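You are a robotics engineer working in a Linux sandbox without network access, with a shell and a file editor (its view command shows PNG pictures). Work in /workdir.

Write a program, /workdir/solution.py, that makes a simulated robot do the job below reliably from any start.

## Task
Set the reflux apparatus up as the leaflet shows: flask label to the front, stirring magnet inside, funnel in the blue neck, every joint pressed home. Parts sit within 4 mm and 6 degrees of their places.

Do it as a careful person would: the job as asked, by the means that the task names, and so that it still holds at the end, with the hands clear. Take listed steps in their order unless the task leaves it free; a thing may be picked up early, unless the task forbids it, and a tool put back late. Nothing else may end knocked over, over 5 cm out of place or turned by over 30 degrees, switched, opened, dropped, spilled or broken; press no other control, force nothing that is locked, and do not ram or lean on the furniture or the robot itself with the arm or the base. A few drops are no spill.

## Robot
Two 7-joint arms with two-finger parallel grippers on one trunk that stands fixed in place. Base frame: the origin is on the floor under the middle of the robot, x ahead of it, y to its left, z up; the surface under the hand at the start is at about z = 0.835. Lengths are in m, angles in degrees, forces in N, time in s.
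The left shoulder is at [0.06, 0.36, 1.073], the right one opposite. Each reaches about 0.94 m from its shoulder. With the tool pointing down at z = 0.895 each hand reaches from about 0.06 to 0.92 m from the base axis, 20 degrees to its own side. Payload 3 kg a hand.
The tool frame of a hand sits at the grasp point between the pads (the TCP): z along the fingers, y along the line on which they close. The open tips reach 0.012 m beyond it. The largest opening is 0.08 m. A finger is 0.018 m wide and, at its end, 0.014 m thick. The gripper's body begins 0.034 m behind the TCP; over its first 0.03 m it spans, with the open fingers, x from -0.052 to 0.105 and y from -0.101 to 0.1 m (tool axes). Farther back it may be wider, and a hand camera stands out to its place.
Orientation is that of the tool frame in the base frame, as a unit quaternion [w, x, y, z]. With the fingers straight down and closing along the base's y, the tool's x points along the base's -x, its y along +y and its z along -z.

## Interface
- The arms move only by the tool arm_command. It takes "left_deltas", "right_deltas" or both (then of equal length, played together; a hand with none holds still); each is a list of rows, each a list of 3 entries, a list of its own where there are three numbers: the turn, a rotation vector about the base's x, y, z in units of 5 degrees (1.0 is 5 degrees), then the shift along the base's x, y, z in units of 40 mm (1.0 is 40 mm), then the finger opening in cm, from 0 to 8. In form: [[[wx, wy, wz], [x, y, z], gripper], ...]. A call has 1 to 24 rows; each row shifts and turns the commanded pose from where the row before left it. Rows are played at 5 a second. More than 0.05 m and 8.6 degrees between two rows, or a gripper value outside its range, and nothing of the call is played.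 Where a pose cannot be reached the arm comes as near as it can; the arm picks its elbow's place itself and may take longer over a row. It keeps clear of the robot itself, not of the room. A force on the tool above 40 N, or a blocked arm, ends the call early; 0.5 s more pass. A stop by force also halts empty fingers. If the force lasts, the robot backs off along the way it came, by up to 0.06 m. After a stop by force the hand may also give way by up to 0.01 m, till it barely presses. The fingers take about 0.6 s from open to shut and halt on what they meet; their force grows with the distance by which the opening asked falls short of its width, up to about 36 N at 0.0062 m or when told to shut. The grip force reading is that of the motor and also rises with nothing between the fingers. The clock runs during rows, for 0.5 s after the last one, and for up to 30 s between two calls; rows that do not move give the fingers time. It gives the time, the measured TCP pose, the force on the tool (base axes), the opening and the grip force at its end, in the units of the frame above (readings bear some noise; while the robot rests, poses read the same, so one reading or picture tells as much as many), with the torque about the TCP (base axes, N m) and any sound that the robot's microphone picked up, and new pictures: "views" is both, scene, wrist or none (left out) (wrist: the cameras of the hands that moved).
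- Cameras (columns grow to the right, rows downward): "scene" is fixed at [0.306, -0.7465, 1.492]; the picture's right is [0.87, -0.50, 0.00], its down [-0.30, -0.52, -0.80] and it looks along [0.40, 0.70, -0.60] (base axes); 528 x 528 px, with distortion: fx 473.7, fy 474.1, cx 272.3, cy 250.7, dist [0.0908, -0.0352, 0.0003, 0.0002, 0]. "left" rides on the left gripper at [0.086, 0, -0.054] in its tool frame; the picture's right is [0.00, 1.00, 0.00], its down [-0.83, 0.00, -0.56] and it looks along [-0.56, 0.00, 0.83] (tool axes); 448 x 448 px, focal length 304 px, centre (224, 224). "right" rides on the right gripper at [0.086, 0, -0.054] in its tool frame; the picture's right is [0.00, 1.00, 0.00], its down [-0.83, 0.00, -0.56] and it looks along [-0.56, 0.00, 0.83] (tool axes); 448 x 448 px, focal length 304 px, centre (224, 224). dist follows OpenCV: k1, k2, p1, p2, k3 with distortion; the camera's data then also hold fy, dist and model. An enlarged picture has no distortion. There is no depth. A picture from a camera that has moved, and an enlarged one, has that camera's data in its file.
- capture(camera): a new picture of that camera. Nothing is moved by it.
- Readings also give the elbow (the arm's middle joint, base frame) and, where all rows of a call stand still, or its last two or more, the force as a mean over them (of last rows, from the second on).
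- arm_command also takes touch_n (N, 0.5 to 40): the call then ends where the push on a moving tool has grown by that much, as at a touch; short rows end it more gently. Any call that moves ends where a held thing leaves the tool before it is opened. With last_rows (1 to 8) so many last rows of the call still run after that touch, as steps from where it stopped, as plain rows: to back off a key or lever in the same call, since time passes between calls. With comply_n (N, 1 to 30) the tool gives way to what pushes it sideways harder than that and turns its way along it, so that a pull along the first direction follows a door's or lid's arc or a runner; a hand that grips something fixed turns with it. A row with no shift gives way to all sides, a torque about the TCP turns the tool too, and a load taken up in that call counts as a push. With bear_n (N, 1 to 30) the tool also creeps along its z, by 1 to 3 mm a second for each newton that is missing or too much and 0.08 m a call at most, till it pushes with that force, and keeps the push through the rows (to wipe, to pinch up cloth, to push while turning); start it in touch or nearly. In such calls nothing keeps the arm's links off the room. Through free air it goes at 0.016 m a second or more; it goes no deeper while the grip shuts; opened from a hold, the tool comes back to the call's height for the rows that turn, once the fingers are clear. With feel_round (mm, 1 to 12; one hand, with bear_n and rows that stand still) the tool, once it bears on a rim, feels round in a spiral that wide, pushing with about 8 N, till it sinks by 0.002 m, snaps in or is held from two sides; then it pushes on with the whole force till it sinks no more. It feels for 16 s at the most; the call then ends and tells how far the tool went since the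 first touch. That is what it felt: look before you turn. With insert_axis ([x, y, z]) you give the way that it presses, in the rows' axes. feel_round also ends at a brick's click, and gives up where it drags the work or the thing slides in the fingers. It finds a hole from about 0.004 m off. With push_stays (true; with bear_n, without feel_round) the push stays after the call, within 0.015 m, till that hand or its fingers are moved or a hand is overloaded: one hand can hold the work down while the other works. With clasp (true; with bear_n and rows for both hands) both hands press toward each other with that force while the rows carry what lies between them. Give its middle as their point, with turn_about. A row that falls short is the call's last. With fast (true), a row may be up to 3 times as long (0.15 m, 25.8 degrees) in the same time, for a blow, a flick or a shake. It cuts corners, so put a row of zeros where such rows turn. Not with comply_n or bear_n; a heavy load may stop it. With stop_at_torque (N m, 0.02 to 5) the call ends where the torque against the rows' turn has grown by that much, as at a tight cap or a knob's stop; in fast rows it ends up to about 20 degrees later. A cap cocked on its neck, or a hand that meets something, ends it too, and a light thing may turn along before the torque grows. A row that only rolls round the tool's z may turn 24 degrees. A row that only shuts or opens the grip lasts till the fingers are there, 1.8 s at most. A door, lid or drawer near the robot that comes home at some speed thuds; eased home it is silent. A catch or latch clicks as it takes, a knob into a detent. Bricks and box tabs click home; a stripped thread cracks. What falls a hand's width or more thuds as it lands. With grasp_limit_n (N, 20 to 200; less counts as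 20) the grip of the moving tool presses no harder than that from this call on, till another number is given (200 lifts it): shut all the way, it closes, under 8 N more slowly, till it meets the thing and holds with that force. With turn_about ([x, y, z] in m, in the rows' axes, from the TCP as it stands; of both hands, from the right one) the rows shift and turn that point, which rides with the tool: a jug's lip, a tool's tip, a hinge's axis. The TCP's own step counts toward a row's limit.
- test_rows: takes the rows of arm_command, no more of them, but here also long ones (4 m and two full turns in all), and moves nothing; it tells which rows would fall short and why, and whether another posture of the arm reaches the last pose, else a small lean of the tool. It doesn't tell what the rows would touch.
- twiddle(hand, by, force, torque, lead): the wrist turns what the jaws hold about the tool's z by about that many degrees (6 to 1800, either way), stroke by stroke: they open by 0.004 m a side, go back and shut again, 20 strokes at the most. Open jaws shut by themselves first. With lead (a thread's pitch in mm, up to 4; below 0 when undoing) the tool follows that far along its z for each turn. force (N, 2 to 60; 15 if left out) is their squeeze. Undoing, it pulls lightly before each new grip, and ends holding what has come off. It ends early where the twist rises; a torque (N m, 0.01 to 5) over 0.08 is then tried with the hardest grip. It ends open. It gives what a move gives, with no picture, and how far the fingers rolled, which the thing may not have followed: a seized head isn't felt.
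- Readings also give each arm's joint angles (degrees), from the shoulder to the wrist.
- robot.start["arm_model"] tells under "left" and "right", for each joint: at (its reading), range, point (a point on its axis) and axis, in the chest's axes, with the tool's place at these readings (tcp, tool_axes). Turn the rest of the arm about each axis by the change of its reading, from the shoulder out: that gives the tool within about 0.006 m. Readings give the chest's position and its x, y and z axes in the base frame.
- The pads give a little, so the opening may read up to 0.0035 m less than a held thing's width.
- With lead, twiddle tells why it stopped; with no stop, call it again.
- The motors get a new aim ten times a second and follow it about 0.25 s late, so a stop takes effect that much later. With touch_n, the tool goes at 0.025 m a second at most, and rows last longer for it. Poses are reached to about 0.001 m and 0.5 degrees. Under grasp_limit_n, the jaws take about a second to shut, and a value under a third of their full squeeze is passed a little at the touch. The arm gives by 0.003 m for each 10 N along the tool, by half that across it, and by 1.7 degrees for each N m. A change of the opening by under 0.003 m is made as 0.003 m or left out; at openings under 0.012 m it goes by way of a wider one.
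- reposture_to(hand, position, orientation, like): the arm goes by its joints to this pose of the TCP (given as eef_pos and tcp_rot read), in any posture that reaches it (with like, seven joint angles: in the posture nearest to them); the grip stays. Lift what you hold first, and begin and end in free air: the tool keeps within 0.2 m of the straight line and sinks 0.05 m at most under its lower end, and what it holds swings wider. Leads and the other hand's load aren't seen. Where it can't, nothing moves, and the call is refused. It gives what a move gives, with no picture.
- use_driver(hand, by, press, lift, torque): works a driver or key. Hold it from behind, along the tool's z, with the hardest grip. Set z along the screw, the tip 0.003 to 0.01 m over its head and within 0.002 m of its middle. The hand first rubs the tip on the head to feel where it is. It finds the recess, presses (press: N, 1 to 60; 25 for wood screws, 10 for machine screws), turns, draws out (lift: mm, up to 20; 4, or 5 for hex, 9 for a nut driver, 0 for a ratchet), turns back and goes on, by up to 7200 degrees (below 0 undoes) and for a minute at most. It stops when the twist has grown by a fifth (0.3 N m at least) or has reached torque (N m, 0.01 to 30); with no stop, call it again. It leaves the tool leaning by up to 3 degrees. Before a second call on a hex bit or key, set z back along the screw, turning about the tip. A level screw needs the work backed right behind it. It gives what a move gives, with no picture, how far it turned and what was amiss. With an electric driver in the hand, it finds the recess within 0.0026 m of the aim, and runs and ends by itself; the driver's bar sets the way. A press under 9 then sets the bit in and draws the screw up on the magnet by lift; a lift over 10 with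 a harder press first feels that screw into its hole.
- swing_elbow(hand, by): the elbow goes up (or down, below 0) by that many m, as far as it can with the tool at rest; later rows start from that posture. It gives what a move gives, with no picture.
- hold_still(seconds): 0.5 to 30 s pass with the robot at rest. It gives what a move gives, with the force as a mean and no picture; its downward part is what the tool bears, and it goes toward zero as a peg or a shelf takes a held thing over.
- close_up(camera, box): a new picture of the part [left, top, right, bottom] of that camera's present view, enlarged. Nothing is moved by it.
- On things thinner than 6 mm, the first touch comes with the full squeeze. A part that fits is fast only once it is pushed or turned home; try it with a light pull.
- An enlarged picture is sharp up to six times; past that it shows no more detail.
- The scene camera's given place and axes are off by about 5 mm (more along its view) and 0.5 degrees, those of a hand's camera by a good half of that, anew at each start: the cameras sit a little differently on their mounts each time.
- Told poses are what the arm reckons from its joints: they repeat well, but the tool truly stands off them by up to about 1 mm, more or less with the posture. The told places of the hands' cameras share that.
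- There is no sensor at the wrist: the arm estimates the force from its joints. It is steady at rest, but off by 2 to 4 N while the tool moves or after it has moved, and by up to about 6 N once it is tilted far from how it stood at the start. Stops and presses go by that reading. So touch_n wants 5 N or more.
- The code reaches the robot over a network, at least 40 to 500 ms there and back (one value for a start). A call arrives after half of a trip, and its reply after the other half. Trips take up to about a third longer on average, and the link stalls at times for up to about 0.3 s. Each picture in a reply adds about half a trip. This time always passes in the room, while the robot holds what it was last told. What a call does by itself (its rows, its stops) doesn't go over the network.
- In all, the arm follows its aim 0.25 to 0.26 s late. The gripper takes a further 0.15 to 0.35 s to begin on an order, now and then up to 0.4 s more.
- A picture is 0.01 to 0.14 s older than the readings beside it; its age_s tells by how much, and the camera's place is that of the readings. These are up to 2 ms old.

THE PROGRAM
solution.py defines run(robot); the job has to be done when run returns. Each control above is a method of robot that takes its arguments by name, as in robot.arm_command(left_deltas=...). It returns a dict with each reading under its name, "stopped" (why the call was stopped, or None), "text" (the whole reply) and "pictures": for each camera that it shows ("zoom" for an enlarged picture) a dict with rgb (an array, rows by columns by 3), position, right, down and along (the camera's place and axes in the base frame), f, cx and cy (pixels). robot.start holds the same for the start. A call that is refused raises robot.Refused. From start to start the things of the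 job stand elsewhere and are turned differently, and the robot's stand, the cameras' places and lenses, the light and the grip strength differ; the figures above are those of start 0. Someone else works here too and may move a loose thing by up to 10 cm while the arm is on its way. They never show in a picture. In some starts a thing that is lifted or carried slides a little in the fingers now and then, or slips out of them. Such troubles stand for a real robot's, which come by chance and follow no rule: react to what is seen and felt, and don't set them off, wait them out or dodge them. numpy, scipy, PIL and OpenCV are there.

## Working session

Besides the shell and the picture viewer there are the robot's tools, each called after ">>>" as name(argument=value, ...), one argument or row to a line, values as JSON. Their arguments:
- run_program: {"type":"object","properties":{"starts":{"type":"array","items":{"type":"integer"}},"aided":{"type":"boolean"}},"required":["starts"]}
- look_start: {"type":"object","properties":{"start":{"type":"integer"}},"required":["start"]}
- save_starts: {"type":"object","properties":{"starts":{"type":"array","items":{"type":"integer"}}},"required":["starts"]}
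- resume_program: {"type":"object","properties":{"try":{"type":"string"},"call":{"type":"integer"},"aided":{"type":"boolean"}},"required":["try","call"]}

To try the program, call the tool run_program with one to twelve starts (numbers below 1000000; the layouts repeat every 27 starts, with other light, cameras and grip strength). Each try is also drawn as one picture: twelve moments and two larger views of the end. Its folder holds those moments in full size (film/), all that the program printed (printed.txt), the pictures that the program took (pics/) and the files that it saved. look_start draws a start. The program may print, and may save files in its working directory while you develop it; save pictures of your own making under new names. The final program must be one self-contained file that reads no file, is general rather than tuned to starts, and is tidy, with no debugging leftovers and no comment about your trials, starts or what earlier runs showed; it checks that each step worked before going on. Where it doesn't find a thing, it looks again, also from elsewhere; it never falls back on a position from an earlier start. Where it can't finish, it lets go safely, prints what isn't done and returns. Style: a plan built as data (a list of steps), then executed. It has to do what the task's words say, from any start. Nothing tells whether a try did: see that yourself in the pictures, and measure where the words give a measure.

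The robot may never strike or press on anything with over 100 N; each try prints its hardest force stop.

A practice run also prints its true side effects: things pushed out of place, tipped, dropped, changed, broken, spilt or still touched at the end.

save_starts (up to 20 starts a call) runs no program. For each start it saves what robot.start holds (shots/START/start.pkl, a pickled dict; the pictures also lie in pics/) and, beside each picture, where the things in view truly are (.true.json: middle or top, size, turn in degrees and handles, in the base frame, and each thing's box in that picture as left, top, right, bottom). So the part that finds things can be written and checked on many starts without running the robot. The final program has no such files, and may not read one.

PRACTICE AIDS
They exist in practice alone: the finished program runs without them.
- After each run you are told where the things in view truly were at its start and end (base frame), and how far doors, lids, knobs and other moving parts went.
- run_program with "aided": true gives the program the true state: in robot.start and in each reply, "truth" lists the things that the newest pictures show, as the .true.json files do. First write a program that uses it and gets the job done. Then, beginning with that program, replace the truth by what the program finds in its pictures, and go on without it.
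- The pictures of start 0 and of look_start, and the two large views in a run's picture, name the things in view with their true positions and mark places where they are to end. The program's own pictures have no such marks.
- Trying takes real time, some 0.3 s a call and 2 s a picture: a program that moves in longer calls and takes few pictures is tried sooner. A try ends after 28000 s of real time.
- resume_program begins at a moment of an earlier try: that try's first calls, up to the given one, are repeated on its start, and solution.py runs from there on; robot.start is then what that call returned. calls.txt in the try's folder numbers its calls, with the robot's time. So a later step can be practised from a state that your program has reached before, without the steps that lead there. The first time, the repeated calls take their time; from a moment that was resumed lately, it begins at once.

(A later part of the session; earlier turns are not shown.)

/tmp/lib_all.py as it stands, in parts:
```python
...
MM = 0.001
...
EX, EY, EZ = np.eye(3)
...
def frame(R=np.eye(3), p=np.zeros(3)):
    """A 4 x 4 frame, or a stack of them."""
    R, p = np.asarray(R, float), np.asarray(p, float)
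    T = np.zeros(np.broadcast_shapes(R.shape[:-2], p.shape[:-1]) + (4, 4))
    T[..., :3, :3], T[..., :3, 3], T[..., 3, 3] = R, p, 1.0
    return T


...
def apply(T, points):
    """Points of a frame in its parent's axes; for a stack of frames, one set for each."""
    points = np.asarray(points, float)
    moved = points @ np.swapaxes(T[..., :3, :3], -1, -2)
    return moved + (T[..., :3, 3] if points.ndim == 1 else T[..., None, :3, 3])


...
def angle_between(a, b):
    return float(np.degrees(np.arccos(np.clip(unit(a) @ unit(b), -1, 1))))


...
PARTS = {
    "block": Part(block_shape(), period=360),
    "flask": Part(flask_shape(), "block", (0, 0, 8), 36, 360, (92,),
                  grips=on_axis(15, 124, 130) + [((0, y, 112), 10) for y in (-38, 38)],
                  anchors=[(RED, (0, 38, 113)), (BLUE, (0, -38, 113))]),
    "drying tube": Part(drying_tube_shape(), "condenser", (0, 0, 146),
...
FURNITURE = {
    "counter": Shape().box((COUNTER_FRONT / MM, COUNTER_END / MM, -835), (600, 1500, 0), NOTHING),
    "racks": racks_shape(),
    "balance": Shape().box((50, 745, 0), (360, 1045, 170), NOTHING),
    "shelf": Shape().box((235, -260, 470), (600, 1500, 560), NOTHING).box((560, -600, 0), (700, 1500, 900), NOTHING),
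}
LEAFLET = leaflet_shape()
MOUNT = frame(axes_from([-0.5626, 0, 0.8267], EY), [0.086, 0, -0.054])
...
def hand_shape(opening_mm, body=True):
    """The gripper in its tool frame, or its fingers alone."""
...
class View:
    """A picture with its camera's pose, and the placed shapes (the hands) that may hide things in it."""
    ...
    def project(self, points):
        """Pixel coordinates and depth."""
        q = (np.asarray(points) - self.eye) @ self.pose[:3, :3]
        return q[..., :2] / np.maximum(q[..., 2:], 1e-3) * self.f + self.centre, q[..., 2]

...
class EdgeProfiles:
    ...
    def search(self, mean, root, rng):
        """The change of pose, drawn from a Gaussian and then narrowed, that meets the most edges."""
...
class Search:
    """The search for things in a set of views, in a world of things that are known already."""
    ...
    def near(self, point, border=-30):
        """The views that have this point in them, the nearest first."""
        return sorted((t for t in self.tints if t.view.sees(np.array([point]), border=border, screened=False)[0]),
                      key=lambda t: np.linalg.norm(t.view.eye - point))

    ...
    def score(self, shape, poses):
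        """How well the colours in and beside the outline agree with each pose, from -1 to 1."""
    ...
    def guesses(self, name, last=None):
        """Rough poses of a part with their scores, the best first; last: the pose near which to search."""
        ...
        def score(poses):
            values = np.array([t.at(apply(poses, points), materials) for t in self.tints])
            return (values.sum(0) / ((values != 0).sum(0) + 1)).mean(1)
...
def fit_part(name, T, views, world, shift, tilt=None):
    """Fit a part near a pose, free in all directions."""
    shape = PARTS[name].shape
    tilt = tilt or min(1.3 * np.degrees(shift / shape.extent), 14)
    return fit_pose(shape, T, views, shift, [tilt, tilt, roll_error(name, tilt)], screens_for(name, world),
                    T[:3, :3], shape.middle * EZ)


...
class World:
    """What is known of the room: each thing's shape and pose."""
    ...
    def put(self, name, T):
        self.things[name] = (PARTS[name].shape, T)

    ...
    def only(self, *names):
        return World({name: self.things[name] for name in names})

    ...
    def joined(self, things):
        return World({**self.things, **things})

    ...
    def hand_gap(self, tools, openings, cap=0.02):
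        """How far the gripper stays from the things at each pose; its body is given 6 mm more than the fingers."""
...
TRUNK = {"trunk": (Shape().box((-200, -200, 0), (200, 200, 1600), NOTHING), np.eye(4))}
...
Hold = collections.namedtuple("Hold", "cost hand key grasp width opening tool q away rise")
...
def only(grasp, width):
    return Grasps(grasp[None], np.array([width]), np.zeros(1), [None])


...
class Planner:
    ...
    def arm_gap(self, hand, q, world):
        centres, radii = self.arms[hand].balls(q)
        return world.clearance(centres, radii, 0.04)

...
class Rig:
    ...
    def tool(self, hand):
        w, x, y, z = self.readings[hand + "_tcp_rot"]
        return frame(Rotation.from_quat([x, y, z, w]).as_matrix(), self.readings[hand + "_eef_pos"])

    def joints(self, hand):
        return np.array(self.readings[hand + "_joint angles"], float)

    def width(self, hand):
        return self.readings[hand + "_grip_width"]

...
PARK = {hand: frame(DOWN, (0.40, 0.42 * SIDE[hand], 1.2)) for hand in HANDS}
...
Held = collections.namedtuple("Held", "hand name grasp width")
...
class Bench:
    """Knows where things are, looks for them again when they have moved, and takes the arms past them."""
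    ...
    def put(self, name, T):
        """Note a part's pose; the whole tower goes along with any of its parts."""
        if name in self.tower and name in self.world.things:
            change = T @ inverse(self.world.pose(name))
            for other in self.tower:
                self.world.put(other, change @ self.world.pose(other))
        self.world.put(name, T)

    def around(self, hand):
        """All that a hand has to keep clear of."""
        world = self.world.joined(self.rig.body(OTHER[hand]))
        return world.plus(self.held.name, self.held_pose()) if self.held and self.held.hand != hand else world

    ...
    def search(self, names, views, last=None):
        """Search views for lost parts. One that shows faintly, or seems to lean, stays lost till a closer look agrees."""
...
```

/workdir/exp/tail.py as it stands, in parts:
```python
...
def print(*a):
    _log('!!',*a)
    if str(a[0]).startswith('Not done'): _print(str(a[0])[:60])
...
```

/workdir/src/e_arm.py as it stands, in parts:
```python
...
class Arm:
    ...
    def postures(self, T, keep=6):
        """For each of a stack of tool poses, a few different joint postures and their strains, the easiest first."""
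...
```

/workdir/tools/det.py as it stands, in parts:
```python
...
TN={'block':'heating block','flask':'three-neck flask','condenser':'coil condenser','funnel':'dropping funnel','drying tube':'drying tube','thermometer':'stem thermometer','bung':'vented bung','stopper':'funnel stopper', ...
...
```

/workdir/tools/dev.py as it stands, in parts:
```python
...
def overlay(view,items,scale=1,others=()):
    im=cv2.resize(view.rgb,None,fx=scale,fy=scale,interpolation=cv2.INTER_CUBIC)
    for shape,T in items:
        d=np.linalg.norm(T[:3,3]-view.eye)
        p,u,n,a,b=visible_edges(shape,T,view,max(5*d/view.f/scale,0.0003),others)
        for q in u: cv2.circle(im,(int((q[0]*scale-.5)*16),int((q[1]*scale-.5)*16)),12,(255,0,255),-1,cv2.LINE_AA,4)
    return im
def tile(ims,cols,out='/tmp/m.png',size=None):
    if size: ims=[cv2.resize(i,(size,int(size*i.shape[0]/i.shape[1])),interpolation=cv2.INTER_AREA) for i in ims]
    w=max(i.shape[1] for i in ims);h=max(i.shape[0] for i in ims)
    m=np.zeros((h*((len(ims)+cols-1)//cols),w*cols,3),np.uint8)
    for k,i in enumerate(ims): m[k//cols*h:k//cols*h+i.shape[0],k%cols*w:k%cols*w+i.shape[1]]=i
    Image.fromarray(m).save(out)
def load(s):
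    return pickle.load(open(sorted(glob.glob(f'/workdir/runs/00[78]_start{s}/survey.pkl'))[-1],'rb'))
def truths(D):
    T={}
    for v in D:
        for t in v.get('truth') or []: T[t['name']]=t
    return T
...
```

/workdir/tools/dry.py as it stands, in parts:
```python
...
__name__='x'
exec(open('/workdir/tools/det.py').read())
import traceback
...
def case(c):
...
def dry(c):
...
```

>>> run_program(
  starts=[15,16,17,18,19,20,21,22,23,24,25,26],
  aided=true,
)

```text
start 15: the program ran to its end; ended at 65 s after 39 calls; force stops 0; side effects: none; picture: runs/036_start15/film.png
truly, at the start (base frame, m): heating block middle [0.661, -0.177, 0.864], turned 108.0 degrees; stirring magnet middle [0.625, -0.54, 0.868], turned -90.0 degrees; dial thermometer middle [0.833, -0.262, 0.845], turned -180.0 degrees; three-neck flask middle [0.643, 0.029, 0.902], turned -49.0 degrees; thermometer adaptor middle [0.796, -0.356, 0.845], turned -61.0 degrees; rubber sleeve middle [0.623, -0.494, 0.872], turned -75.0 degrees; stem thermometer middle [0.776, 0.151, 0.925], turned -90.0 degrees; dropping funnel middle [0.733, -0.36, 0.917], turned -90.0 degrees; funnel stopper middle [0.925, -0.537, 0.845], turned 71.0 degrees; coil condenser middle [0.812, -0.08, 0.848], turned 174.0 degrees; drying tube middle [0.665, -0.393, 0.847], turned -84.0 degrees; vented bung middle [0.822, -0.473, 0.845], turned -124.0 degrees; bench balance tare key middle [0.703, 0.371, 0.939], slid to -0.0 (shut 0.0, open 0.002); leaflet middle [0.977, -0.269, 0.968], turned -85.0 degrees
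truly, at the end (base frame, m): heating block middle [0.661, -0.177, 0.864], turned 108.0 degrees; stirring magnet middle [0.625, -0.54, 0.868], turned -90.0 degrees; dial thermometer middle [0.833, -0.262, 0.845], turned -180.0 degrees; three-neck flask middle [0.643, 0.029, 0.902], turned -49.0 degrees; thermometer adaptor middle [0.796, -0.356, 0.845], turned -61.0 degrees; rubber sleeve middle [0.623, -0.494, 0.872], turned -75.0 degrees; stem thermometer middle [0.776, 0.151, 0.925], turned -90.0 degrees; dropping funnel middle [0.733, -0.36, 0.917], turned -90.0 degrees; funnel stopper middle [0.925, -0.537, 0.845], turned 71.0 degrees; coil condenser middle [0.812, -0.08, 0.848], turned 174.0 degrees; drying tube middle [0.665, -0.393, 0.847], turned -84.0 degrees; vented bung middle [0.822, -0.473, 0.845], turned -124.0 degrees
truly, parts that move: bench balance tare key slides from 0 (shut) to 2 (open) mm: -0 at the start, -0 to -0 on the way, -0 at the end

start 16: the program ran to its end; ended at 48 s after 39 calls; force stops 0; side effects: none; picture: runs/036_start16/film.png
truly, at the start (base frame, m): heating block middle [0.787, -0.068, 0.864], turned 167.0 degrees; stirring magnet middle [0.636, -0.458, 0.868], turned 127.0 degrees; dial thermometer middle [0.602, 0.23, 0.852], turned -129.0 degrees; three-neck flask middle [0.715, 0.149, 0.902], turned -95.0 degrees; thermometer adaptor middle [0.671, 0.015, 0.845], turned -94.0 degrees; rubber sleeve middle [0.614, -0.413, 0.872], turned -87.0 degrees; stem thermometer middle [0.776, 0.251, 0.925], turned -90.0 degrees; dropping funnel middle [0.738, -0.365, 0.903], turned 80.0 degrees; funnel stopper middle [0.66, -0.338, 0.845], turned -72.0 degrees; coil condenser middle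 [0.589, -0.13, 0.848], turned -161.0 degrees; drying tube middle [0.803, -0.188, 0.847], turned 1.0 degrees; vented bung middle [0.615, 0.021, 0.845], turned 9.0 degrees; bench balance tare key middle [0.703, 0.471, 0.939], slid to -0.0 (shut 0.0, open 0.002); bench balance middle [0.83, 0.555, 0.918], turned -90.0 degrees
truly, at the end (base frame, m): heating block middle [0.787, -0.068, 0.864], turned 167.0 degrees; stirring magnet middle [0.636, -0.458, 0.868], turned 127.0 degrees; dial thermometer middle [0.602, 0.23, 0.852], turned -129.0 degrees; three-neck flask middle [0.715, 0.149, 0.902], turned -95.0 degrees; thermometer adaptor middle [0.671, 0.015, 0.845], turned -94.0 degrees; rubber sleeve middle [0.614, -0.413, 0.872], turned -87.0 degrees; stem thermometer middle [0.776, 0.251, 0.925], turned -90.0 degrees; dropping funnel middle [0.738, -0.365, 0.903], turned 80.0 degrees; funnel stopper middle [0.66, -0.338, 0.845], turned -72.0 degrees; coil condenser middle [0.589, -0.13, 0.848], turned -161.0 degrees; drying tube middle [0.803, -0.188, 0.847], turned 1.0 degrees; vented bung middle [0.615, 0.021, 0.845], turned 9.0 degrees; bench balance tare key middle [0.703, 0.471, 0.939], slid to -0.0 (shut 0.0, open 0.002)
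truly, parts that move: bench balance tare key slides from 0 (shut) to 2 (open) mm: -0 at the start, -0 to -0 on the way, -0 at the end

start 17: the program ran to its end; ended at 53 s after 39 calls; force stops 0; side effects: none; picture: runs/036_start17/film.png
truly, at the start (base frame, m): heating block middle [0.777, -0.047, 0.864], turned 57.0 degrees; stirring magnet middle [0.614, -0.401, 0.868], turned -65.0 degrees; dial thermometer middle [0.71, 0.36, 0.852], turned 63.0 degrees; three-neck flask middle [0.679, 0.164, 0.884], turned -5.0 degrees; thermometer adaptor middle [0.827, -0.356, 0.845], turned -18.0 degrees; rubber sleeve middle [0.617, -0.319, 0.872], turned 27.0 degrees; stem thermometer middle [0.776, 0.301, 0.925], turned -90.0 degrees; dropping funnel middle [0.733, -0.21, 0.917], turned -90.0 degrees; funnel stopper middle [0.652, -0.011, 0.845], turned 56.0 degrees; coil condenser middle [0.68, -0.274, 0.848], turned 0.0 degrees; drying tube middle [0.781, -0.396, 0.847], turned 86.0 degrees; vented bung middle [0.611, 0.054, 0.845], turned 142.0 degrees
truly, at the end (base frame, m): heating block middle [0.777, -0.047, 0.864], turned 57.0 degrees; stirring magnet middle [0.614, -0.401, 0.868], turned -65.0 degrees; dial thermometer middle [0.71, 0.36, 0.852], turned 63.0 degrees; three-neck flask middle [0.679, 0.164, 0.884], turned -5.0 degrees; thermometer adaptor middle [0.827, -0.356, 0.845], turned -18.0 degrees; rubber sleeve middle [0.617, -0.319, 0.872], turned 27.0 degrees; stem thermometer middle [0.776, 0.301, 0.925], turned -90.0 degrees; dropping funnel middle [0.733, -0.21, 0.917], turned -90.0 degrees; funnel stopper middle [0.652, -0.011, 0.845], turned 56.0 degrees; coil condenser middle [0.68, -0.274, 0.848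], turned 0.0 degrees; drying tube middle [0.781, -0.396, 0.847], turned 86.0 degrees; vented bung middle [0.611, 0.054, 0.845], turned 142.0 degrees; bench balance tare key middle [0.703, 0.521, 0.939], slid to -0.0 (shut 0.0, open 0.002)
truly, parts that move: bench balance tare key slides from 0 (shut) to 2 (open) mm: -0 at the start, -0 to -0 on the way, -0 at the end

start 18: the program ran to its end; ended at 53 s after 39 calls; force stops 0; side effects: none; picture: runs/036_start18/film.png
truly, at the start (base frame, m): heating block middle [0.577, -0.244, 0.864], turned 106.0 degrees; stirring magnet middle [0.575, -0.59, 0.868], turned -90.0 degrees; dial thermometer middle [0.618, 0.183, 0.852], turned -84.0 degrees; three-neck flask middle [0.592, -0.038, 0.902], turned -96.0 degrees; thermometer adaptor middle [0.795, -0.46, 0.845], turned -66.0 degrees; rubber sleeve middle [0.566, -0.544, 0.872], turned -85.0 degrees; stem thermometer middle [0.726, 0.101, 0.925], turned -90.0 degrees; dropping funnel middle [0.683, -0.41, 0.917], turned -90.0 degrees; funnel stopper middle [0.707, -0.335, 0.845], turned -49.0 degrees; coil condenser middle [0.792, -0.252, 0.848], turned 150.0 degrees; drying tube middle [0.721, -0.246, 0.847], turned -179.0 degrees; vented bung middle [0.784, -0.394, 0.845], turned 49.0 degrees; bench balance tare key middle [0.653, 0.321, 0.939], slid to -0.0 (shut 0.0, open 0.002); bench balance middle [0.78, 0.405, 0.918], turned -90.0 degrees
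truly, at the end (base frame, m): heating block middle [0.577, -0.244, 0.864], turned 106.0 degrees; stirring magnet middle [0.575, -0.59, 0.868], turned -90.0 degrees; dial thermometer middle [0.618, 0.183, 0.852], turned -84.0 degrees; three-neck flask middle [0.592, -0.038, 0.902], turned -96.0 degrees; thermometer adaptor middle [0.795, -0.46, 0.845], turned -66.0 degrees; rubber sleeve middle [0.566, -0.544, 0.872], turned -85.0 degrees; stem thermometer middle [0.726, 0.101, 0.925], turned -90.0 degrees; dropping funnel middle [0.683, -0.41, 0.917], turned -90.0 degrees; funnel stopper middle [0.707, -0.335, 0.845], turned -49.0 degrees; coil condenser middle [0.792, -0.252, 0.848], turned 150.0 degrees; drying tube middle [0.721, -0.246, 0.847], turned -179.0 degrees; vented bung middle [0.784, -0.394, 0.845], turned 49.0 degrees; bench balance tare key middle [0.653, 0.321, 0.939], slid to -0.0 (shut 0.0, open 0.002)
truly, parts that move: bench balance tare key slides from 0 (shut) to 2 (open) mm: -0 at the start, -0 to -0 on the way, -0 at the end

start 19: the program ran to its end; ended at 62 s after 39 calls; force stops 0; side effects: none; picture: runs/036_start19/film.png
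truly, at the start (base frame, m): heating block middle [0.787, -0.058, 0.864], turned 23.0 degrees; stirring magnet middle [0.625, -0.39, 0.868], turned -90.0 degrees; dial thermometer middle [0.797, 0.098, 0.852], turned -88.0 degrees; three-neck flask middle [0.648, 0.168, 0.884], turned -8.0 degrees; thermometer adaptor middle [0.678, -0.297, 0.845], turned -116.0 degrees; rubber sleeve middle [0.615, -0.35, 0.872], turned -85.0 degrees; stem thermometer middle [0.776, 0.301, 0.925], turned -90.0 degrees; dropping funnel middle [0.733, -0.21, 0.917], turned -90.0 degrees; funnel stopper middle [0.811, -0.334, 0.845], turned -120.0 degrees; coil condenser middle [0.561, -0.152, 0.848], turned -178.0 degrees; drying tube middle [0.832, -0.249, 0.847], turned -9.0 degrees; vented bung middle [0.58, 0.038, 0.845], turned 166.0 degrees; leaflet middle [0.993, -0.225, 0.968], turned -89.0 degrees
truly, at the end (base frame, m): heating block middle [0.787, -0.058, 0.864], turned 23.0 degrees; stirring magnet middle [0.625, -0.39, 0.868], turned -90.0 degrees; dial thermometer middle [0.797, 0.098, 0.852], turned -88.0 degrees; three-neck flask middle [0.648, 0.168, 0.884], turned -8.0 degrees; thermometer adaptor middle [0.678, -0.297, 0.845], turned -116.0 degrees; rubber sleeve middle [0.615, -0.35, 0.872], turned -85.0 degrees; dropping funnel middle [0.733, -0.21, 0.917], turned -90.0 degrees; funnel stopper middle [0.811, -0.334, 0.845], turned -120.0 degrees; coil condenser middle [0.561, -0.152, 0.848], turned -178.0 degrees; drying tube middle [0.832, -0.249, 0.847], turned -9.0 degrees; vented bung middle [0.58, 0.038, 0.845], turned 166.0 degrees
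truly, parts that move: bench balance tare key slides from 0 (shut) to 2 (open) mm: -0 at the start, -0 to -0 on the way, -0 at the end

start 20: the program ran to its end; ended at 53 s after 39 calls; force stops 0; side effects: none; picture: runs/036_start20/film.png
truly, at the start (base frame, m): heating block middle [0.834, -0.076, 0.864], turned 176.0 degrees; stirring magnet middle [0.625, -0.54, 0.868], turned -90.0 degrees; dial thermometer middle [0.71, 0.191, 0.852], turned -100.0 degrees; three-neck flask middle [0.681, -0.002, 0.902], turned -74.0 degrees; thermometer adaptor middle [0.838, -0.225, 0.845], turned 141.0 degrees; rubber sleeve middle [0.636, -0.491, 0.872], turned -93.0 degrees; stem thermometer middle [0.776, 0.151, 0.925], turned -90.0 degrees; dropping funnel middle [0.733, -0.36, 0.917], turned -90.0 degrees; funnel stopper middle [0.831, -0.547, 0.845], turned -33.0 degrees; coil condenser middle [0.571, -0.462, 0.848], turned 2.0 degrees; drying tube middle [0.688, -0.464, 0.847], turned 95.0 degrees; vented bung middle [0.699, -0.172, 0.845], turned 2.0 degrees; bench balance tare key middle [0.703, 0.371, 0.939], slid to -0.0 (shut 0.0, open 0.002); leaflet middle [0.998, -0.409, 0.968], turned -89.0 degrees
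truly, at the end (base frame, m): heating block middle [0.834, -0.076, 0.864], turned 176.0 degrees; stirring magnet middle [0.625, -0.54, 0.868], turned -90.0 degrees; dial thermometer middle [0.71, 0.191, 0.852], turned -100.0 degrees; three-neck flask middle [0.681, -0.002, 0.902], turned -74.0 degrees; thermometer adaptor middle [0.838, -0.225, 0.845], turned 141.0 degrees; rubber sleeve middle [0.636, -0.491, 0.872], turned -93.0 degrees; stem thermometer middle [0.776, 0.151, 0.925], turned -90.0 degrees; dropping funnel middle [0.733, -0.36, 0.917], turned -90.0 degrees; funnel stopper middle [0.831, -0.547, 0.845], turned -33.0 degrees; coil condenser middle [0.571, -0.462, 0.848], turned 2.0 degrees; drying tube middle [0.688, -0.464, 0.847], turned 95.0 degrees; vented bung middle [0.699, -0.172, 0.845], turned 2.0 degrees
truly, parts that move: bench balance tare key slides from 0 (shut) to 2 (open) mm: -0 at the start, -0 to -0 on the way, -0 at the end

start 21: the program ran to its end; ended at 51 s after 39 calls; force stops 0; side effects: none; picture: runs/036_start21/film.png
truly, at the start (base frame, m): heating block middle [0.688, -0.211, 0.864], turned -24.0 degrees; stirring magnet middle [0.575, -0.59, 0.868], turned -90.0 degrees; dial thermometer middle [0.753, -0.032, 0.852], turned -67.0 degrees; three-neck flask middle [0.573, -0.04, 0.902], turned -80.0 degrees; thermometer adaptor middle [0.804, -0.438, 0.845], turned -60.0 degrees; rubber sleeve middle [0.571, -0.545, 0.872], turned -90.0 degrees; stem thermometer middle [0.726, 0.101, 0.925], turned -90.0 degrees; dropping funnel middle [0.698, -0.342, 0.849], turned -104.0 degrees; funnel stopper middle [0.631, -0.488, 0.845], turned 168.0 degrees; coil condenser middle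 [0.799, -0.605, 0.851], turned 133.0 degrees; drying tube middle [0.559, -0.266, 0.847], turned 46.0 degrees; vented bung middle [0.727, -0.553, 0.845], turned -61.0 degrees
truly, at the end (base frame, m): heating block middle [0.688, -0.211, 0.864], turned -24.0 degrees; stirring magnet middle [0.575, -0.59, 0.868], turned -90.0 degrees; dial thermometer middle [0.753, -0.032, 0.852], turned -67.0 degrees; three-neck flask middle [0.573, -0.04, 0.902], turned -80.0 degrees; thermometer adaptor middle [0.804, -0.438, 0.845], turned -60.0 degrees; rubber sleeve middle [0.571, -0.545, 0.872], turned -90.0 degrees; stem thermometer middle [0.726, 0.101, 0.925], turned -90.0 degrees; dropping funnel middle [0.698, -0.342, 0.849], turned -104.0 degrees; funnel stopper middle [0.631, -0.488, 0.845], turned 168.0 degrees; coil condenser middle [0.799, -0.605, 0.851], turned 133.0 degrees; drying tube middle [0.559, -0.266, 0.847], turned 46.0 degrees; vented bung middle [0.727, -0.553, 0.845], turned -61.0 degrees
truly, parts that move: bench balance tare key slides from 0 (shut) to 2 (open) mm: -0 at the start, -0 to -0 on the way, -0 at the end

start 22: the program ran to its end; ended at 50 s after 39 calls; force stops 0; side effects: none; picture: runs/036_start22/film.png
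truly, at the start (base frame, m): heating block middle [0.764, -0.023, 0.864], turned -93.0 degrees; stirring magnet middle [0.625, -0.39, 0.868], turned -90.0 degrees; dial thermometer middle [0.879, 0.158, 0.852], turned -45.0 degrees; three-neck flask middle [0.641, 0.196, 0.884], turned 102.0 degrees; thermometer adaptor middle [0.583, -0.143, 0.845], turned -180.0 degrees; rubber sleeve middle [0.628, -0.334, 0.872], turned -81.0 degrees; stem thermometer middle [0.776, 0.301, 0.925], turned -90.0 degrees; dropping funnel middle [0.578, -0.287, 0.861], turned 125.0 degrees; funnel stopper middle [0.595, -0.059, 0.845], turned 94.0 degrees; coil condenser middle [0.702, -0.136, 0.848], turned 83.0 degrees; drying tube middle [0.778, -0.353, 0.847], turned -90.0 degrees; vented bung middle [0.624, 0.002, 0.845], turned -32.0 degrees; bench balance tare key middle [0.703, 0.521, 0.939], slid to -0.0 (shut 0.0, open 0.002); bench balance middle [0.83, 0.605, 0.918], turned -90.0 degrees
truly, at the end (base frame, m): heating block middle [0.764, -0.023, 0.864], turned -93.0 degrees; stirring magnet middle [0.625, -0.39, 0.868], turned -90.0 degrees; dial thermometer middle [0.879, 0.158, 0.852], turned -45.0 degrees; three-neck flask middle [0.641, 0.196, 0.884], turned 102.0 degrees; thermometer adaptor middle [0.583, -0.143, 0.845], turned -180.0 degrees; rubber sleeve middle [0.628, -0.334, 0.872], turned -81.0 degrees; stem thermometer middle [0.776, 0.301, 0.925], turned -90.0 degrees; dropping funnel middle [0.578, -0.287, 0.861], turned 125.0 degrees; funnel stopper middle [0.595, -0.059, 0.845], turned 94.0 degrees; coil condenser middle [0.702, -0.136, 0.848], turned 83.0 degrees; drying tube middle [0.778, -0.353, 0.847], turned -90.0 degrees; vented bung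 middle [0.624, 0.002, 0.845], turned -32.0 degrees; bench balance tare key middle [0.703, 0.521, 0.939], slid to -0.0 (shut 0.0, open 0.002)
truly, parts that move: bench balance tare key slides from 0 (shut) to 2 (open) mm: -0 at the start, -0 to -0 on the way, -0 at the end

start 23: the program ran to its end; ended at 58 s after 39 calls; force stops 0; side effects: none; picture: runs/036_start23/film.png
truly, at the start (base frame, m): heating block middle [0.881, 0.113, 0.864], turned -54.0 degrees; stirring magnet middle [0.625, -0.39, 0.868], turned -90.0 degrees; dial thermometer middle [0.688, 0.022, 0.844], turned 108.0 degrees; three-neck flask middle [0.657, 0.144, 0.884], turned -40.0 degrees; thermometer adaptor middle [0.799, -0.397, 0.845], turned 41.0 degrees; rubber sleeve middle [0.636, -0.34, 0.872], turned -90.0 degrees; stem thermometer middle [0.776, 0.301, 0.925], turned -90.0 degrees; dropping funnel middle [0.733, -0.21, 0.917], turned -90.0 degrees; funnel stopper middle [0.694, -0.26, 0.845], turned 65.0 degrees; coil condenser middle [0.754, -0.103, 0.848], turned 39.0 degrees; drying tube middle [0.577, -0.309, 0.847], turned -161.0 degrees; vented bung middle [0.841, -0.232, 0.845], turned -66.0 degrees; bench balance tare key middle [0.703, 0.521, 0.939], slid to -0.0 (shut 0.0, open 0.002)
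truly, at the end (base frame, m): heating block middle [0.881, 0.113, 0.864], turned -54.0 degrees; stirring magnet middle [0.625, -0.39, 0.868], turned -90.0 degrees; dial thermometer middle [0.688, 0.022, 0.844], turned 108.0 degrees; three-neck flask middle [0.657, 0.144, 0.884], turned -40.0 degrees; thermometer adaptor middle [0.799, -0.397, 0.845], turned 41.0 degrees; rubber sleeve middle [0.636, -0.34, 0.872], turned -90.0 degrees; stem thermometer middle [0.776, 0.301, 0.925], turned -90.0 degrees; dropping funnel middle [0.733, -0.21, 0.917], turned -90.0 degrees; funnel stopper middle [0.694, -0.26, 0.845], turned 65.0 degrees; coil condenser middle [0.754, -0.103, 0.848], turned 39.0 degrees; drying tube middle [0.577, -0.309, 0.847], turned -161.0 degrees; vented bung middle [0.841, -0.232, 0.845], turned -66.0 degrees; bench balance tare key middle [0.703, 0.521, 0.939], slid to -0.0 (shut 0.0, open 0.002)
truly, parts that move: bench balance tare key slides from 0 (shut) to 2 (open) mm: -0 at the start, -0 to -0 on the way, -0 at the end

start 24: the program ran to its end; ended at 48 s after 39 calls; force stops 0; side effects: none; picture: runs/036_start24/film.png
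truly, at the start (base frame, m): heating block middle [0.703, -0.05, 0.864], turned -3.0 degrees; stirring magnet middle [0.611, -0.378, 0.868], turned -8.0 degrees; dial thermometer middle [0.856, 0.086, 0.852], turned -137.0 degrees; three-neck flask middle [0.69, 0.153, 0.884], turned -173.0 degrees; thermometer adaptor middle [0.675, -0.185, 0.845], turned 8.0 degrees; rubber sleeve middle [0.628, -0.326, 0.872], turned -63.0 degrees; stem thermometer middle [0.776, 0.301, 0.925], turned -90.0 degrees; dropping funnel middle [0.733, -0.21, 0.917], turned -90.0 degrees; funnel stopper middle [0.876, -0.135, 0.845], turned -9.0 degrees; coil condenser middle [0.807, -0.282, 0.848], turned 165.0 degrees; drying tube middle [0.728, -0.153, 0.847], turned -7.0 degrees; vented bung middle [0.578, -0.119, 0.845], turned 127.0 degrees; bench balance tare key middle [0.703, 0.521, 0.939], slid to -0.0 (shut 0.0, open 0.002)
truly, at the end (base frame, m): heating block middle [0.703, -0.05, 0.864], turned -3.0 degrees; stirring magnet middle [0.611, -0.378, 0.868], turned -8.0 degrees; dial thermometer middle [0.856, 0.086, 0.852], turned -137.0 degrees; three-neck flask middle [0.69, 0.153, 0.884], turned -173.0 degrees; thermometer adaptor middle [0.675, -0.185, 0.845], turned 8.0 degrees; rubber sleeve middle [0.628, -0.326, 0.872], turned -63.0 degrees; stem thermometer middle [0.776, 0.301, 0.925], turned -90.0 degrees; dropping funnel middle [0.733, -0.21, 0.917], turned -90.0 degrees; funnel stopper middle [0.876, -0.135, 0.845], turned -9.0 degrees; coil condenser middle [0.807, -0.282, 0.848], turned 165.0 degrees; drying tube middle [0.728, -0.153, 0.847], turned -7.0 degrees; vented bung middle [0.578, -0.119, 0.845], turned 127.0 degrees; bench balance tare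 key middle [0.703, 0.521, 0.939], slid to -0.0 (shut 0.0, open 0.002)
truly, parts that move: bench balance tare key slides from 0 (shut) to 2 (open) mm: -0 at the start, -0 to -0 on the way, -0 at the end

start 25: the program ran to its end; ended at 48 s after 39 calls; force stops 0; side effects: none; picture: runs/036_start25/film.png
truly, at the start (base frame, m): heating block middle [0.789, -0.165, 0.864], turned 3.0 degrees; stirring magnet middle [0.619, -0.554, 0.868], turned 11.0 degrees; dial thermometer middle [0.683, 0.231, 0.852], turned -114.0 degrees; three-neck flask middle [0.656, -0.001, 0.884], turned 88.0 degrees; thermometer adaptor middle [0.813, -0.555, 0.845], turned 75.0 degrees; rubber sleeve middle [0.631, -0.484, 0.872], turned -96.0 degrees; stem thermometer middle [0.776, 0.151, 0.925], turned -90.0 degrees; dropping funnel middle [0.733, -0.36, 0.917], turned -90.0 degrees; funnel stopper middle [0.811, -0.339, 0.845], turned -55.0 degrees; coil condenser middle [0.586, -0.16, 0.848], turned 62.0 degrees; drying tube middle [0.828, -0.402, 0.847], turned 26.0 degrees; vented bung middle [0.603, -0.26, 0.845], turned 72.0 degrees; bench balance tare key middle [0.703, 0.371, 0.939], slid to -0.0 (shut 0.0, open 0.002); bench balance middle [0.83, 0.455, 0.918], turned -90.0 degrees
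truly, at the end (base frame, m): heating block middle [0.789, -0.165, 0.864], turned 3.0 degrees; stirring magnet middle [0.619, -0.554, 0.868], turned 11.0 degrees; dial thermometer middle [0.683, 0.231, 0.852], turned -114.0 degrees; three-neck flask middle [0.656, -0.001, 0.884], turned 88.0 degrees; thermometer adaptor middle [0.813, -0.555, 0.845], turned 75.0 degrees; rubber sleeve middle [0.631, -0.484, 0.872], turned -96.0 degrees; stem thermometer middle [0.776, 0.151, 0.925], turned -90.0 degrees; dropping funnel middle [0.733, -0.36, 0.917], turned -90.0 degrees; funnel stopper middle [0.811, -0.339, 0.845], turned -55.0 degrees; coil condenser middle [0.586, -0.16, 0.848], turned 62.0 degrees; drying tube middle [0.828, -0.402, 0.847], turned 26.0 degrees; vented bung middle [0.603, -0.26, 0.845], turned 72.0 degrees
truly, parts that move: bench balance tare key slides from 0 (shut) to 2 (open) mm: -0 at the start, -0 to -0 on the way, -0 at the end

start 26: the program ran to its end; ended at 53 s after 39 calls; force stops 0; side effects: none; picture: runs/036_start26/film.png
truly, at the start (base frame, m): heating block middle [0.711, -0.071, 0.864], turned 92.0 degrees; stirring magnet middle [0.625, -0.44, 0.868], turned -90.0 degrees; dial thermometer middle [0.602, 0.125, 0.852], turned -147.0 degrees; three-neck flask middle [0.742, 0.123, 0.884], turned -176.0 degrees; thermometer adaptor middle [0.814, -0.395, 0.845], turned -59.0 degrees; rubber sleeve middle [0.621, -0.389, 0.872], turned -89.0 degrees; stem thermometer middle [0.776, 0.251, 0.925], turned -90.0 degrees; dropping funnel middle [0.715, -0.172, 0.849], turned 112.0 degrees; funnel stopper middle [0.683, -0.466, 0.845], turned -138.0 degrees; coil condenser middle [0.668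, -0.364, 0.918], turned -169.0 degrees; drying tube middle [0.794, -0.177, 0.847], turned 68.0 degrees; vented bung middle [0.66, -0.274, 0.845], turned 92.0 degrees; bench balance tare key middle [0.703, 0.471, 0.939], slid to -0.0 (shut 0.0, open 0.002)
truly, at the end (base frame, m): heating block middle [0.711, -0.071, 0.864], turned 92.0 degrees; stirring magnet middle [0.625, -0.44, 0.868], turned -90.0 degrees; dial thermometer middle [0.602, 0.125, 0.852], turned -147.0 degrees; three-neck flask middle [0.742, 0.123, 0.884], turned -176.0 degrees; thermometer adaptor middle [0.814, -0.395, 0.845], turned -59.0 degrees; rubber sleeve middle [0.621, -0.389, 0.872], turned -89.0 degrees; stem thermometer middle [0.776, 0.251, 0.925], turned -90.0 degrees; dropping funnel middle [0.715, -0.172, 0.849], turned 112.0 degrees; funnel stopper middle [0.683, -0.466, 0.845], turned -138.0 degrees; coil condenser middle [0.668, -0.364, 0.918], turned -169.0 degrees; drying tube middle [0.794, -0.177, 0.847], turned 68.0 degrees; vented bung middle [0.66, -0.274, 0.845], turned 92.0 degrees; bench balance tare key middle [0.703, 0.471, 0.939], slid to -0.0 (shut 0.0, open 0.002)
truly, parts that move: bench balance tare key slides from 0 (shut) to 2 (open) mm: -0 at the start, -0 to -0 on the way, -0 at the end
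```

```bash
cd /workdir && cat > tools/srch.py <<'EOF'
# srch.py [-only name] RUN[:call] ... replay a search
__name__='x'
exec(open('/workdir/tools/det.py').read())
import json
def mkviews(L):
    V=[]
    for rgb,pose,f,c,tcp,told in L:
        v=View.__new__(View);v.rgb,v.pose,v.f,v.centre,v.tcp,v.told_axes,v.size=rgb,pose,f,c,tcp,told,rgb.shape[0]
        v.screens=[(hand_shape(80,False),frame(told@MOUNT[:3,:3].T,tcp))];V.append(v)
    return V
def mkworld(poses): return World({n:(PARTS[n].shape if n in PARTS else FURNITURE.get(n,LEAFLET),T) for n,T in poses.items()})
def sload(c):
    run,_,call=c.partition(':');run=run.replace('s','_start');d=pickle.load(open('/workdir/runs/%s/search_%s.pkl'%(run,call or 39),'rb'))
    s=int(run.split('start')[1])%27;tr=d.get('truth')
    if not tr:
        tr=truths(load(s)) if s<12 else {t['name']:t for f in glob.glob('/workdir/shots/%d/pics/*.true.json'%s) for t in (lambda j:j['things'] if isinstance(j,dict) else j)(json.load(open(f)))}
    return d,mkviews(d['views']),mkworld(d['poses']),tr,run
def terr(n,T,tr):
    t=tr.get(TN[n])
    if not t or 'centre' not in t: return 0,0
    P=PARTS[n];sk=P.shape.middle*EZ if n=='flask' else P.shape.middle
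    return np.linalg.norm(apply(T,sk)-t['centre'])*1e3,(abs(angle_between(T[:3,2],EZ)-t['tilt']) if n!='magnet' and 'tilt' in t else 0)
def replay(c):
    d,V,W,tr,run=sload(c);t0=time.time();out=c
    j=Bench.__new__(Bench);j.world,j.tower,j.lost,j.held=W,d['tower'],set(d['names']),None
    res={};P0,B0=Search.part,Search.block
    def part(S,n,*a):
        t=time.time();r=P0(S,n,*a);res[n]=r,time.time()-t;return r
    def block(S):
        t=time.time();r=B0(S);res['block']=r,time.time()-t;return r
    Search.part,Search.block=part,block
    j.search(d['names'],V,*d['args']);Search.part,Search.block=P0,B0
    for n,((f,m),t) in res.items():
        e,a=terr(n,f.pose,tr);bad=e>3.5 or a>6
        if bad or n in j.lost or m<.5 or '-v' in sys.argv: out+=' %s%s%s q%.2f m%.2f e%.0f/%.0fd;'%('!!'*int(bad),'?'*(n in j.lost),n[:4],f.quality,m,e,a)
    print(out,'%.0fs'%(time.time()-t0),flush=True)
    if ':' not in c: pickle.dump(dict(k=1,tower=['block'],poses={n:T for n,(s,T) in j.world.things.items()}),open('/workdir/runs/%s/world.pkl'%run,'wb'))
    return j,V,tr
if sys.argv[0].endswith('srch.py'):
    for c in sys.argv[1:]:
        if c[0]!='-': replay(c)
EOF
cat > /tmp/t.py <<'EOF'
exec(open('/workdir/tools/srch.py').read())
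d,V,W,tr,run=sload('035s31')
print(tr['funnel stopper'])
ck=pickle.load(open('/workdir/runs/035_start31/ck_86.pkl','rb'))['poses']
for n in ('block','flask','drying tube','thermometer','bung'): W.put(n,ck[n])
S=Search(V,W);P=PARTS['stopper']
G=pickle.load(open('/workdir/tools/gt4.pkl','rb'))['stopper']
print('gt',G[:3,2],apply(G,P.shape.middle),S.score(P.shape,G[None]))
for T,s in S.guesses('stopper'): print(T[:3,2],apply(T,P.shape.middle),s)
views=[t.view for t in S.near(apply(G,P.shape.middle),10)[:7]]
f=fit_part('stopper',G,views,W,3*MM);print(f.quality,f.by_view,f.pose[:3,2])
ims=[]
for v in views:
    u=v.project(apply(G,P.shape.middle))[0].astype(int);im=overlay(v,[(P.shape,f.pose)],3);x,y=np.clip(u*3-100,0,448*3-200);ims.append(im[y:y+200,x:x+200])
tile(ims,7)
EOF
OMP_NUM_THREADS=1 python3 -W ignore /tmp/t.py
```

```text
{'name': 'funnel stopper', 'centre': [0.643, -0.188, 0.845], 'size': [0.024, 0.024, 0.035], 'yaw': -42.0, 'tilt': 73, 'foot_top_z': [0.827, 0.864]}
gt [-0.933  0.211  0.291] [ 0.643 -0.189  0.845] [0.657]
[-0.137  0.177 -0.975] [ 0.635 -0.19   0.859] 0.4979992993809009
[ 0.048  0.144 -0.988] [ 0.645 -0.192  0.855] 0.32037059945201785
[ 0.393 -0.154 -0.907] [ 0.719 -0.31   0.891] 0.14496778806549027
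0.8368264263282522 [np.float64(0.8314891866361132), np.float64(0.8368168813217997), np.float64(0.79562050381097), np.float64(0.8429651844943304), np.float64(0.8566307563089425), np.float64(0.904454066611589), np.float64(0.8024361436937099)] [-0.934  0.213  0.287]
```

View /tmp/m.png

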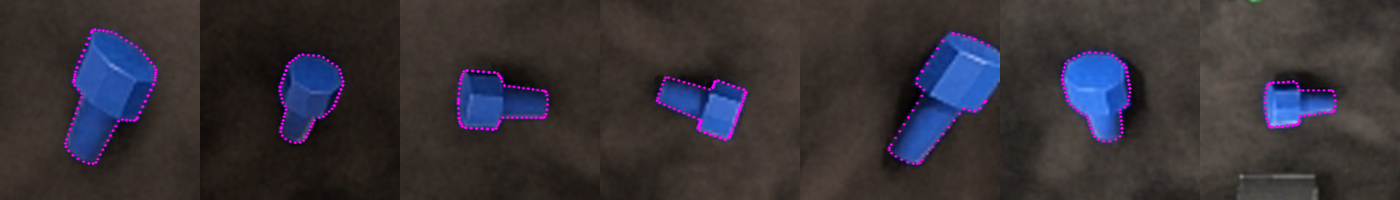

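```bash
cd /workdir && cat >> tools/dry.py <<'EOF'
def exact(c):
    j,k=case(c);d=pickle.load(open(glob.glob('/workdir/runs/'+c)[0],'rb'))
    j.rig.readings.update(d['readings']);j.rig.aim,j.rig.jaws=d['aim'],d['jaws'];j.held=d['held'] and Held(*d['held']);j.site=d.get('site');j.source=d.get('source') and Hold(*d['source'])
    return j,k
EOF
ls runs/035_start30 | grep -E 'ck_|sub_' | tr '\n' ' '; ls runs/035_start28 | grep -E 'sub_1[12]' | tr '\n' ' '
cat > /tmp/t.py <<'EOF'
exec(open('/workdir/tools/dry.py').read())
j,k=exact('035_start30/ck_682.pkl')
h='left';W=j.around(h).joined(TRUNK);q=j.rig.joints(h);print(q,j.rig.tool(h)[:3,3],j.rig.tool(h)[:3,2],j.rig.width(h),j.rig.tool('right')[:3,3],j.rig.joints('right'))
for n in W.things: 
    g=W.only(n).hand_gap(j.rig.tool(h)[None],j.rig.width(h))[0];a=j.planner.arm_gap(h,q,W.only(n))
    if min(g,a)<.019: print(n,g,a)
print(j.planner.postures(h,j.around(h),PARK[h][None]))
print(j.rig.arms[h].postures(PARK[h][None],4))
EOF
OMP_NUM_THREADS=1 python3 -W ignore /tmp/t.py; cat src/e_arm.py
```

```text
ck_0.pkl ck_171.pkl ck_270.pkl ck_341.pkl ck_588.pkl ck_682.pkl ck_691.pkl ck_89.pkl sub_102.pkl sub_112.pkl sub_133.pkl sub_146.pkl sub_171.pkl sub_214.pkl sub_270.pkl sub_296.pkl sub_341.pkl sub_443.pkl sub_588.pkl sub_601.pkl sub_614.pkl sub_682.pkl sub_89.pkl sub_110.pkl sub_1130.pkl sub_1202.pkl sub_1242.pkl sub_1281.pkl [ 55.4  62.9   1.7  47.  -71.6  98.7 -66.5] [ 0.64  -0.139  1.001] [ 0.635  0.724 -0.267] 0.0405 [0.692 0.039 1.166] [  40.5   37.5   -2.3   53.8  -25.5   85.7 -178.5]
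right arm 0.02 0.018104643422617375
trunk 0.02 -0.09863005178424321
(array([[  4.324, -39.632, -10.414, 135.538,  -6.663,  83.658,  -3.   ]]), array([0.002]))
(array([[[  4.324, -39.632, -10.414, 135.538,  -6.663,  83.658,  -3.   ],
        [ 14.186, -41.171, -17.387, 135.332, -11.397,  84.611,   2.   ],
        [-36.096, -41.561,  18.713, 135.275,  12.334,  84.861, -23.   ],
        [ 55.666, -59.117, -40.381, 132.784, -34.114,  97.528,  27.   ]]]), array([[0.002, 0.009, 0.062, 0.181]]))


# ---------------------------------------------------------------- kinematics

class Arm:
    """Forward and inverse kinematics of one arm, from the model that the robot tells."""

    def __init__(self, start, hand):
        model, self.hand = start["arm_model"][hand], hand
        chest = frame(np.transpose(start["chest axes"]), start["chest position"])
        self.low, self.high = np.transpose(model["range"])
        self.points, self.axes = apply(chest, model["point"]), unit(model["axis"]) @ chest[:3, :3].T
        self.tool = chest @ frame(axes_from(model["tool_axes"][2], np.array(model["tool_axes"][0])), model["tcp"])
        links = self.links(-np.array(model["at"]))
        self.points = np.array([apply(link, point) for link, point in zip(links, self.points)])
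        self.axes = np.array([link[:3, :3] @ axis for link, axis in zip(links, self.axes)])
        self.tool = links[6] @ self.tool
        self.shoulder, self.elbow, self.wrist = self.points[[0, 3, 4]]
        self.low[3] = 34.0

    def links(self, q):
        """How each link has moved from where it is with all joints at zero."""
        links, T = [], np.eye(4)
        for k in range(7):
            R = turn(self.axes[k], q[..., k])
            T = T @ frame(R, self.points[k] - R @ self.points[k])
            links.append(T)
        return links

    def pose(self, q):
        return self.links(q)[6] @ self.tool

    def balls(self, q):
        """Centres and radii of balls that cover the upper arm, the forearm and the wrist."""
        links = self.links(q)
        up, side = unit(self.wrist - self.shoulder), self.axes[5]
        out = np.cross(up, side)
        groups = [(2, [self.shoulder + up * 0.14, self.shoulder + up * 0.25, self.elbow], [0.085, 0.085, 0.095]),
                  (4, [self.wrist - up * 0.28, self.wrist - up * 0.19], [0.075, 0.08]),
                  (4, [self.wrist - up * d + side * s for d in (0.1, 0.0) for s in (-0.06, 0.06)], [0.06] * 4),
                  (5, [self.wrist, self.wrist + out * 0.085 + up * 0.03, self.wrist + out * 0.088 - up * 0.035],
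                   [0.06, 0.06, 0.052])]
        return (np.concatenate([apply(links[k], centres) for k, centres, _ in groups], -2),
                np.concatenate([radii for _, _, radii in groups]))

    def postures(self, T, keep=6):
        """For each of a stack of tool poses, a few different joint postures and their strains, the easiest first."""
        up, normal = unit(self.wrist - self.shoulder), self.axes[3]
        upper, fore = self.elbow - self.shoulder, self.wrist - self.elbow
        a, b = np.linalg.norm(upper), np.linalg.norm(fore)
        q7 = np.arange(self.low[6] + 6, self.high[6] - 5, 5.0)
        back = inverse(self.pose(np.outer(q7, np.eye(7)[6])))
        reach = apply(T, apply(back, self.wrist)) - self.shoulder
        pin = (back[:, :3, :3] @ self.axes[5]) @ np.swapaxes(T[:, :3, :3], 1, 2)
        span, way = np.linalg.norm(reach, axis=-1), unit(reach)
        with np.errstate(all="ignore"):
            at_shoulder = np.arccos((a * a + span * span - b * b) / (2 * a * span))
            at_wrist = np.arccos((b * b + span * span - a * a) / (2 * b * span))
            upper_lean = at_shoulder + np.radians(angle_between(upper, up))
            fore_lean = -at_wrist - np.radians(angle_between(fore, up))
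            first = unit(pin - dot(pin, way)[..., None] * way)
            cos = -dot(pin, way) / (np.tan(fore_lean) * dot(pin, first))
            sin = np.sqrt(1 - cos * cos)
        crest = np.stack([cos[..., None] * first + sign * sin[..., None] * np.cross(way, first) for sign in (1, -1)], 2)
        level = unit(np.cross(EZ, way))[:, :, None] * SIDE[self.hand]
        swivel = np.degrees(np.arctan2(dot(crest, level), crest[..., 2] / np.hypot(way[..., :1], way[..., 1:2])))
        n, k, branch = np.nonzero((swivel > -50) & (swivel < 120))
        crest, swivel, way, pin = crest[n, k, branch], swivel[n, k, branch], way[n, k], pin[n, k]
        arm, forearm = (np.cos(lean[n, k])[:, None] * way + np.sin(lean[n, k])[:, None] * crest
                        for lean in (upper_lean, fore_lean))
        hinge, sense = np.cross(crest, way), self.axes @ up
        q1 = angle_about(self.axes[0], np.cross(normal, up), arm)
        q1 = np.where(abs(q1) > 110, wrap(q1 + 180), q1)
        axle = turn(self.axes[0], q1) @ normal
        q = np.stack([q1, angle_about(axle, up, arm), angle_about(sense[2] * arm, axle, hinge),
                      angle_about(hinge, arm, forearm), angle_about(sense[4] * forearm, hinge, pin),
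                      angle_about(pin, forearm, T[n, :3, 2]), q7[k]], -1)
        strain = self.strain(q) + 0.4 * ((swivel - 10) / 80) ** 2 + 0.15 * (q[:, 2] / 100) ** 2
        family = np.clip((swivel + 50) // 34, 0, 4).astype(int) * 2 + (abs(q[:, 4]) > 90)
        order = np.argsort(-strain)
        best, strains = np.zeros((len(T), 10, 7)), np.full((len(T), 10), np.inf)
        best[n[order], family[order]], strains[n[order], family[order]] = q[order], strain[order]
        order = np.argsort(strains, 1)[:, :keep]
        return np.take_along_axis(best, order[..., None], 1), np.take_along_axis(strains, order, 1)

    def strain(self, q):
        """How awkward postures are: 0 at ease, about 1 near a joint's end, infinite past it."""
        margin = np.minimum(q - self.low, self.high - q)
        strain = (np.maximum(1 - margin / [30, 20, 30, 22, 30, 25, 25], 0) ** 2).sum(-1)
        return np.where((margin > 4).all(-1), strain, np.inf)

    def jacobian(self, q, point):
        """The tool's pose, and how each joint shifts a point of the tool (first three rows) and turns it."""
        links = self.links(q)
        T = links[6] @ self.tool
        axes = np.stack([link[..., :3, :3] @ axis for link, axis in zip(links, self.axes)], -2)
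        centres = np.stack([apply(link, centre) for link, centre in zip(links, self.points)], -2)
        return T, np.swapaxes(np.concatenate([np.cross(axes, apply(T, point)[..., None, :] - centres), axes], -1), -1, -2)

    def nudge(self, q, point, goals):
        """Postures near the given ones that bring a point of the tool to the goals, whichever way the tool turns."""
        weights = np.array([1.0, 1.0, 1.0, 1.0, 0.15, 0.15, 0.05])
        for _ in range(5):
            T, J = self.jacobian(q, point)
            q = np.clip(q + least_step(J[..., :3, :], goals - apply(T, point), weights, 1e-3), self.low + 4, self.high - 4)
        return q

    def follow(self, q, goals):
        """The postures to which a short straight move of the tool leads, and their strains."""
        for _ in range(4):
            T, J = self.jacobian(q, np.zeros(3))
            error = np.concatenate([goals[..., :3, 3] - T[..., :3, 3],
                                    0.5 * np.cross(T[..., :3, :3], goals[..., :3, :3], axis=-2).sum(-1)], -1)
            q = q + least_step(J, error, np.ones(7), 2e-4)
        return q, np.where(abs(error).max(-1) < 0.004, self.strain(q), np.inf)


def least_step(J, error, weights, damping):
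    """The least joint step (degrees) that removes an error."""
    across = np.swapaxes(J, -1, -2)
    pull = np.linalg.solve((J * weights) @ across + damping * np.eye(J.shape[-2]), error[..., None])
    return np.degrees(weights * (across @ pull)[..., 0])
```

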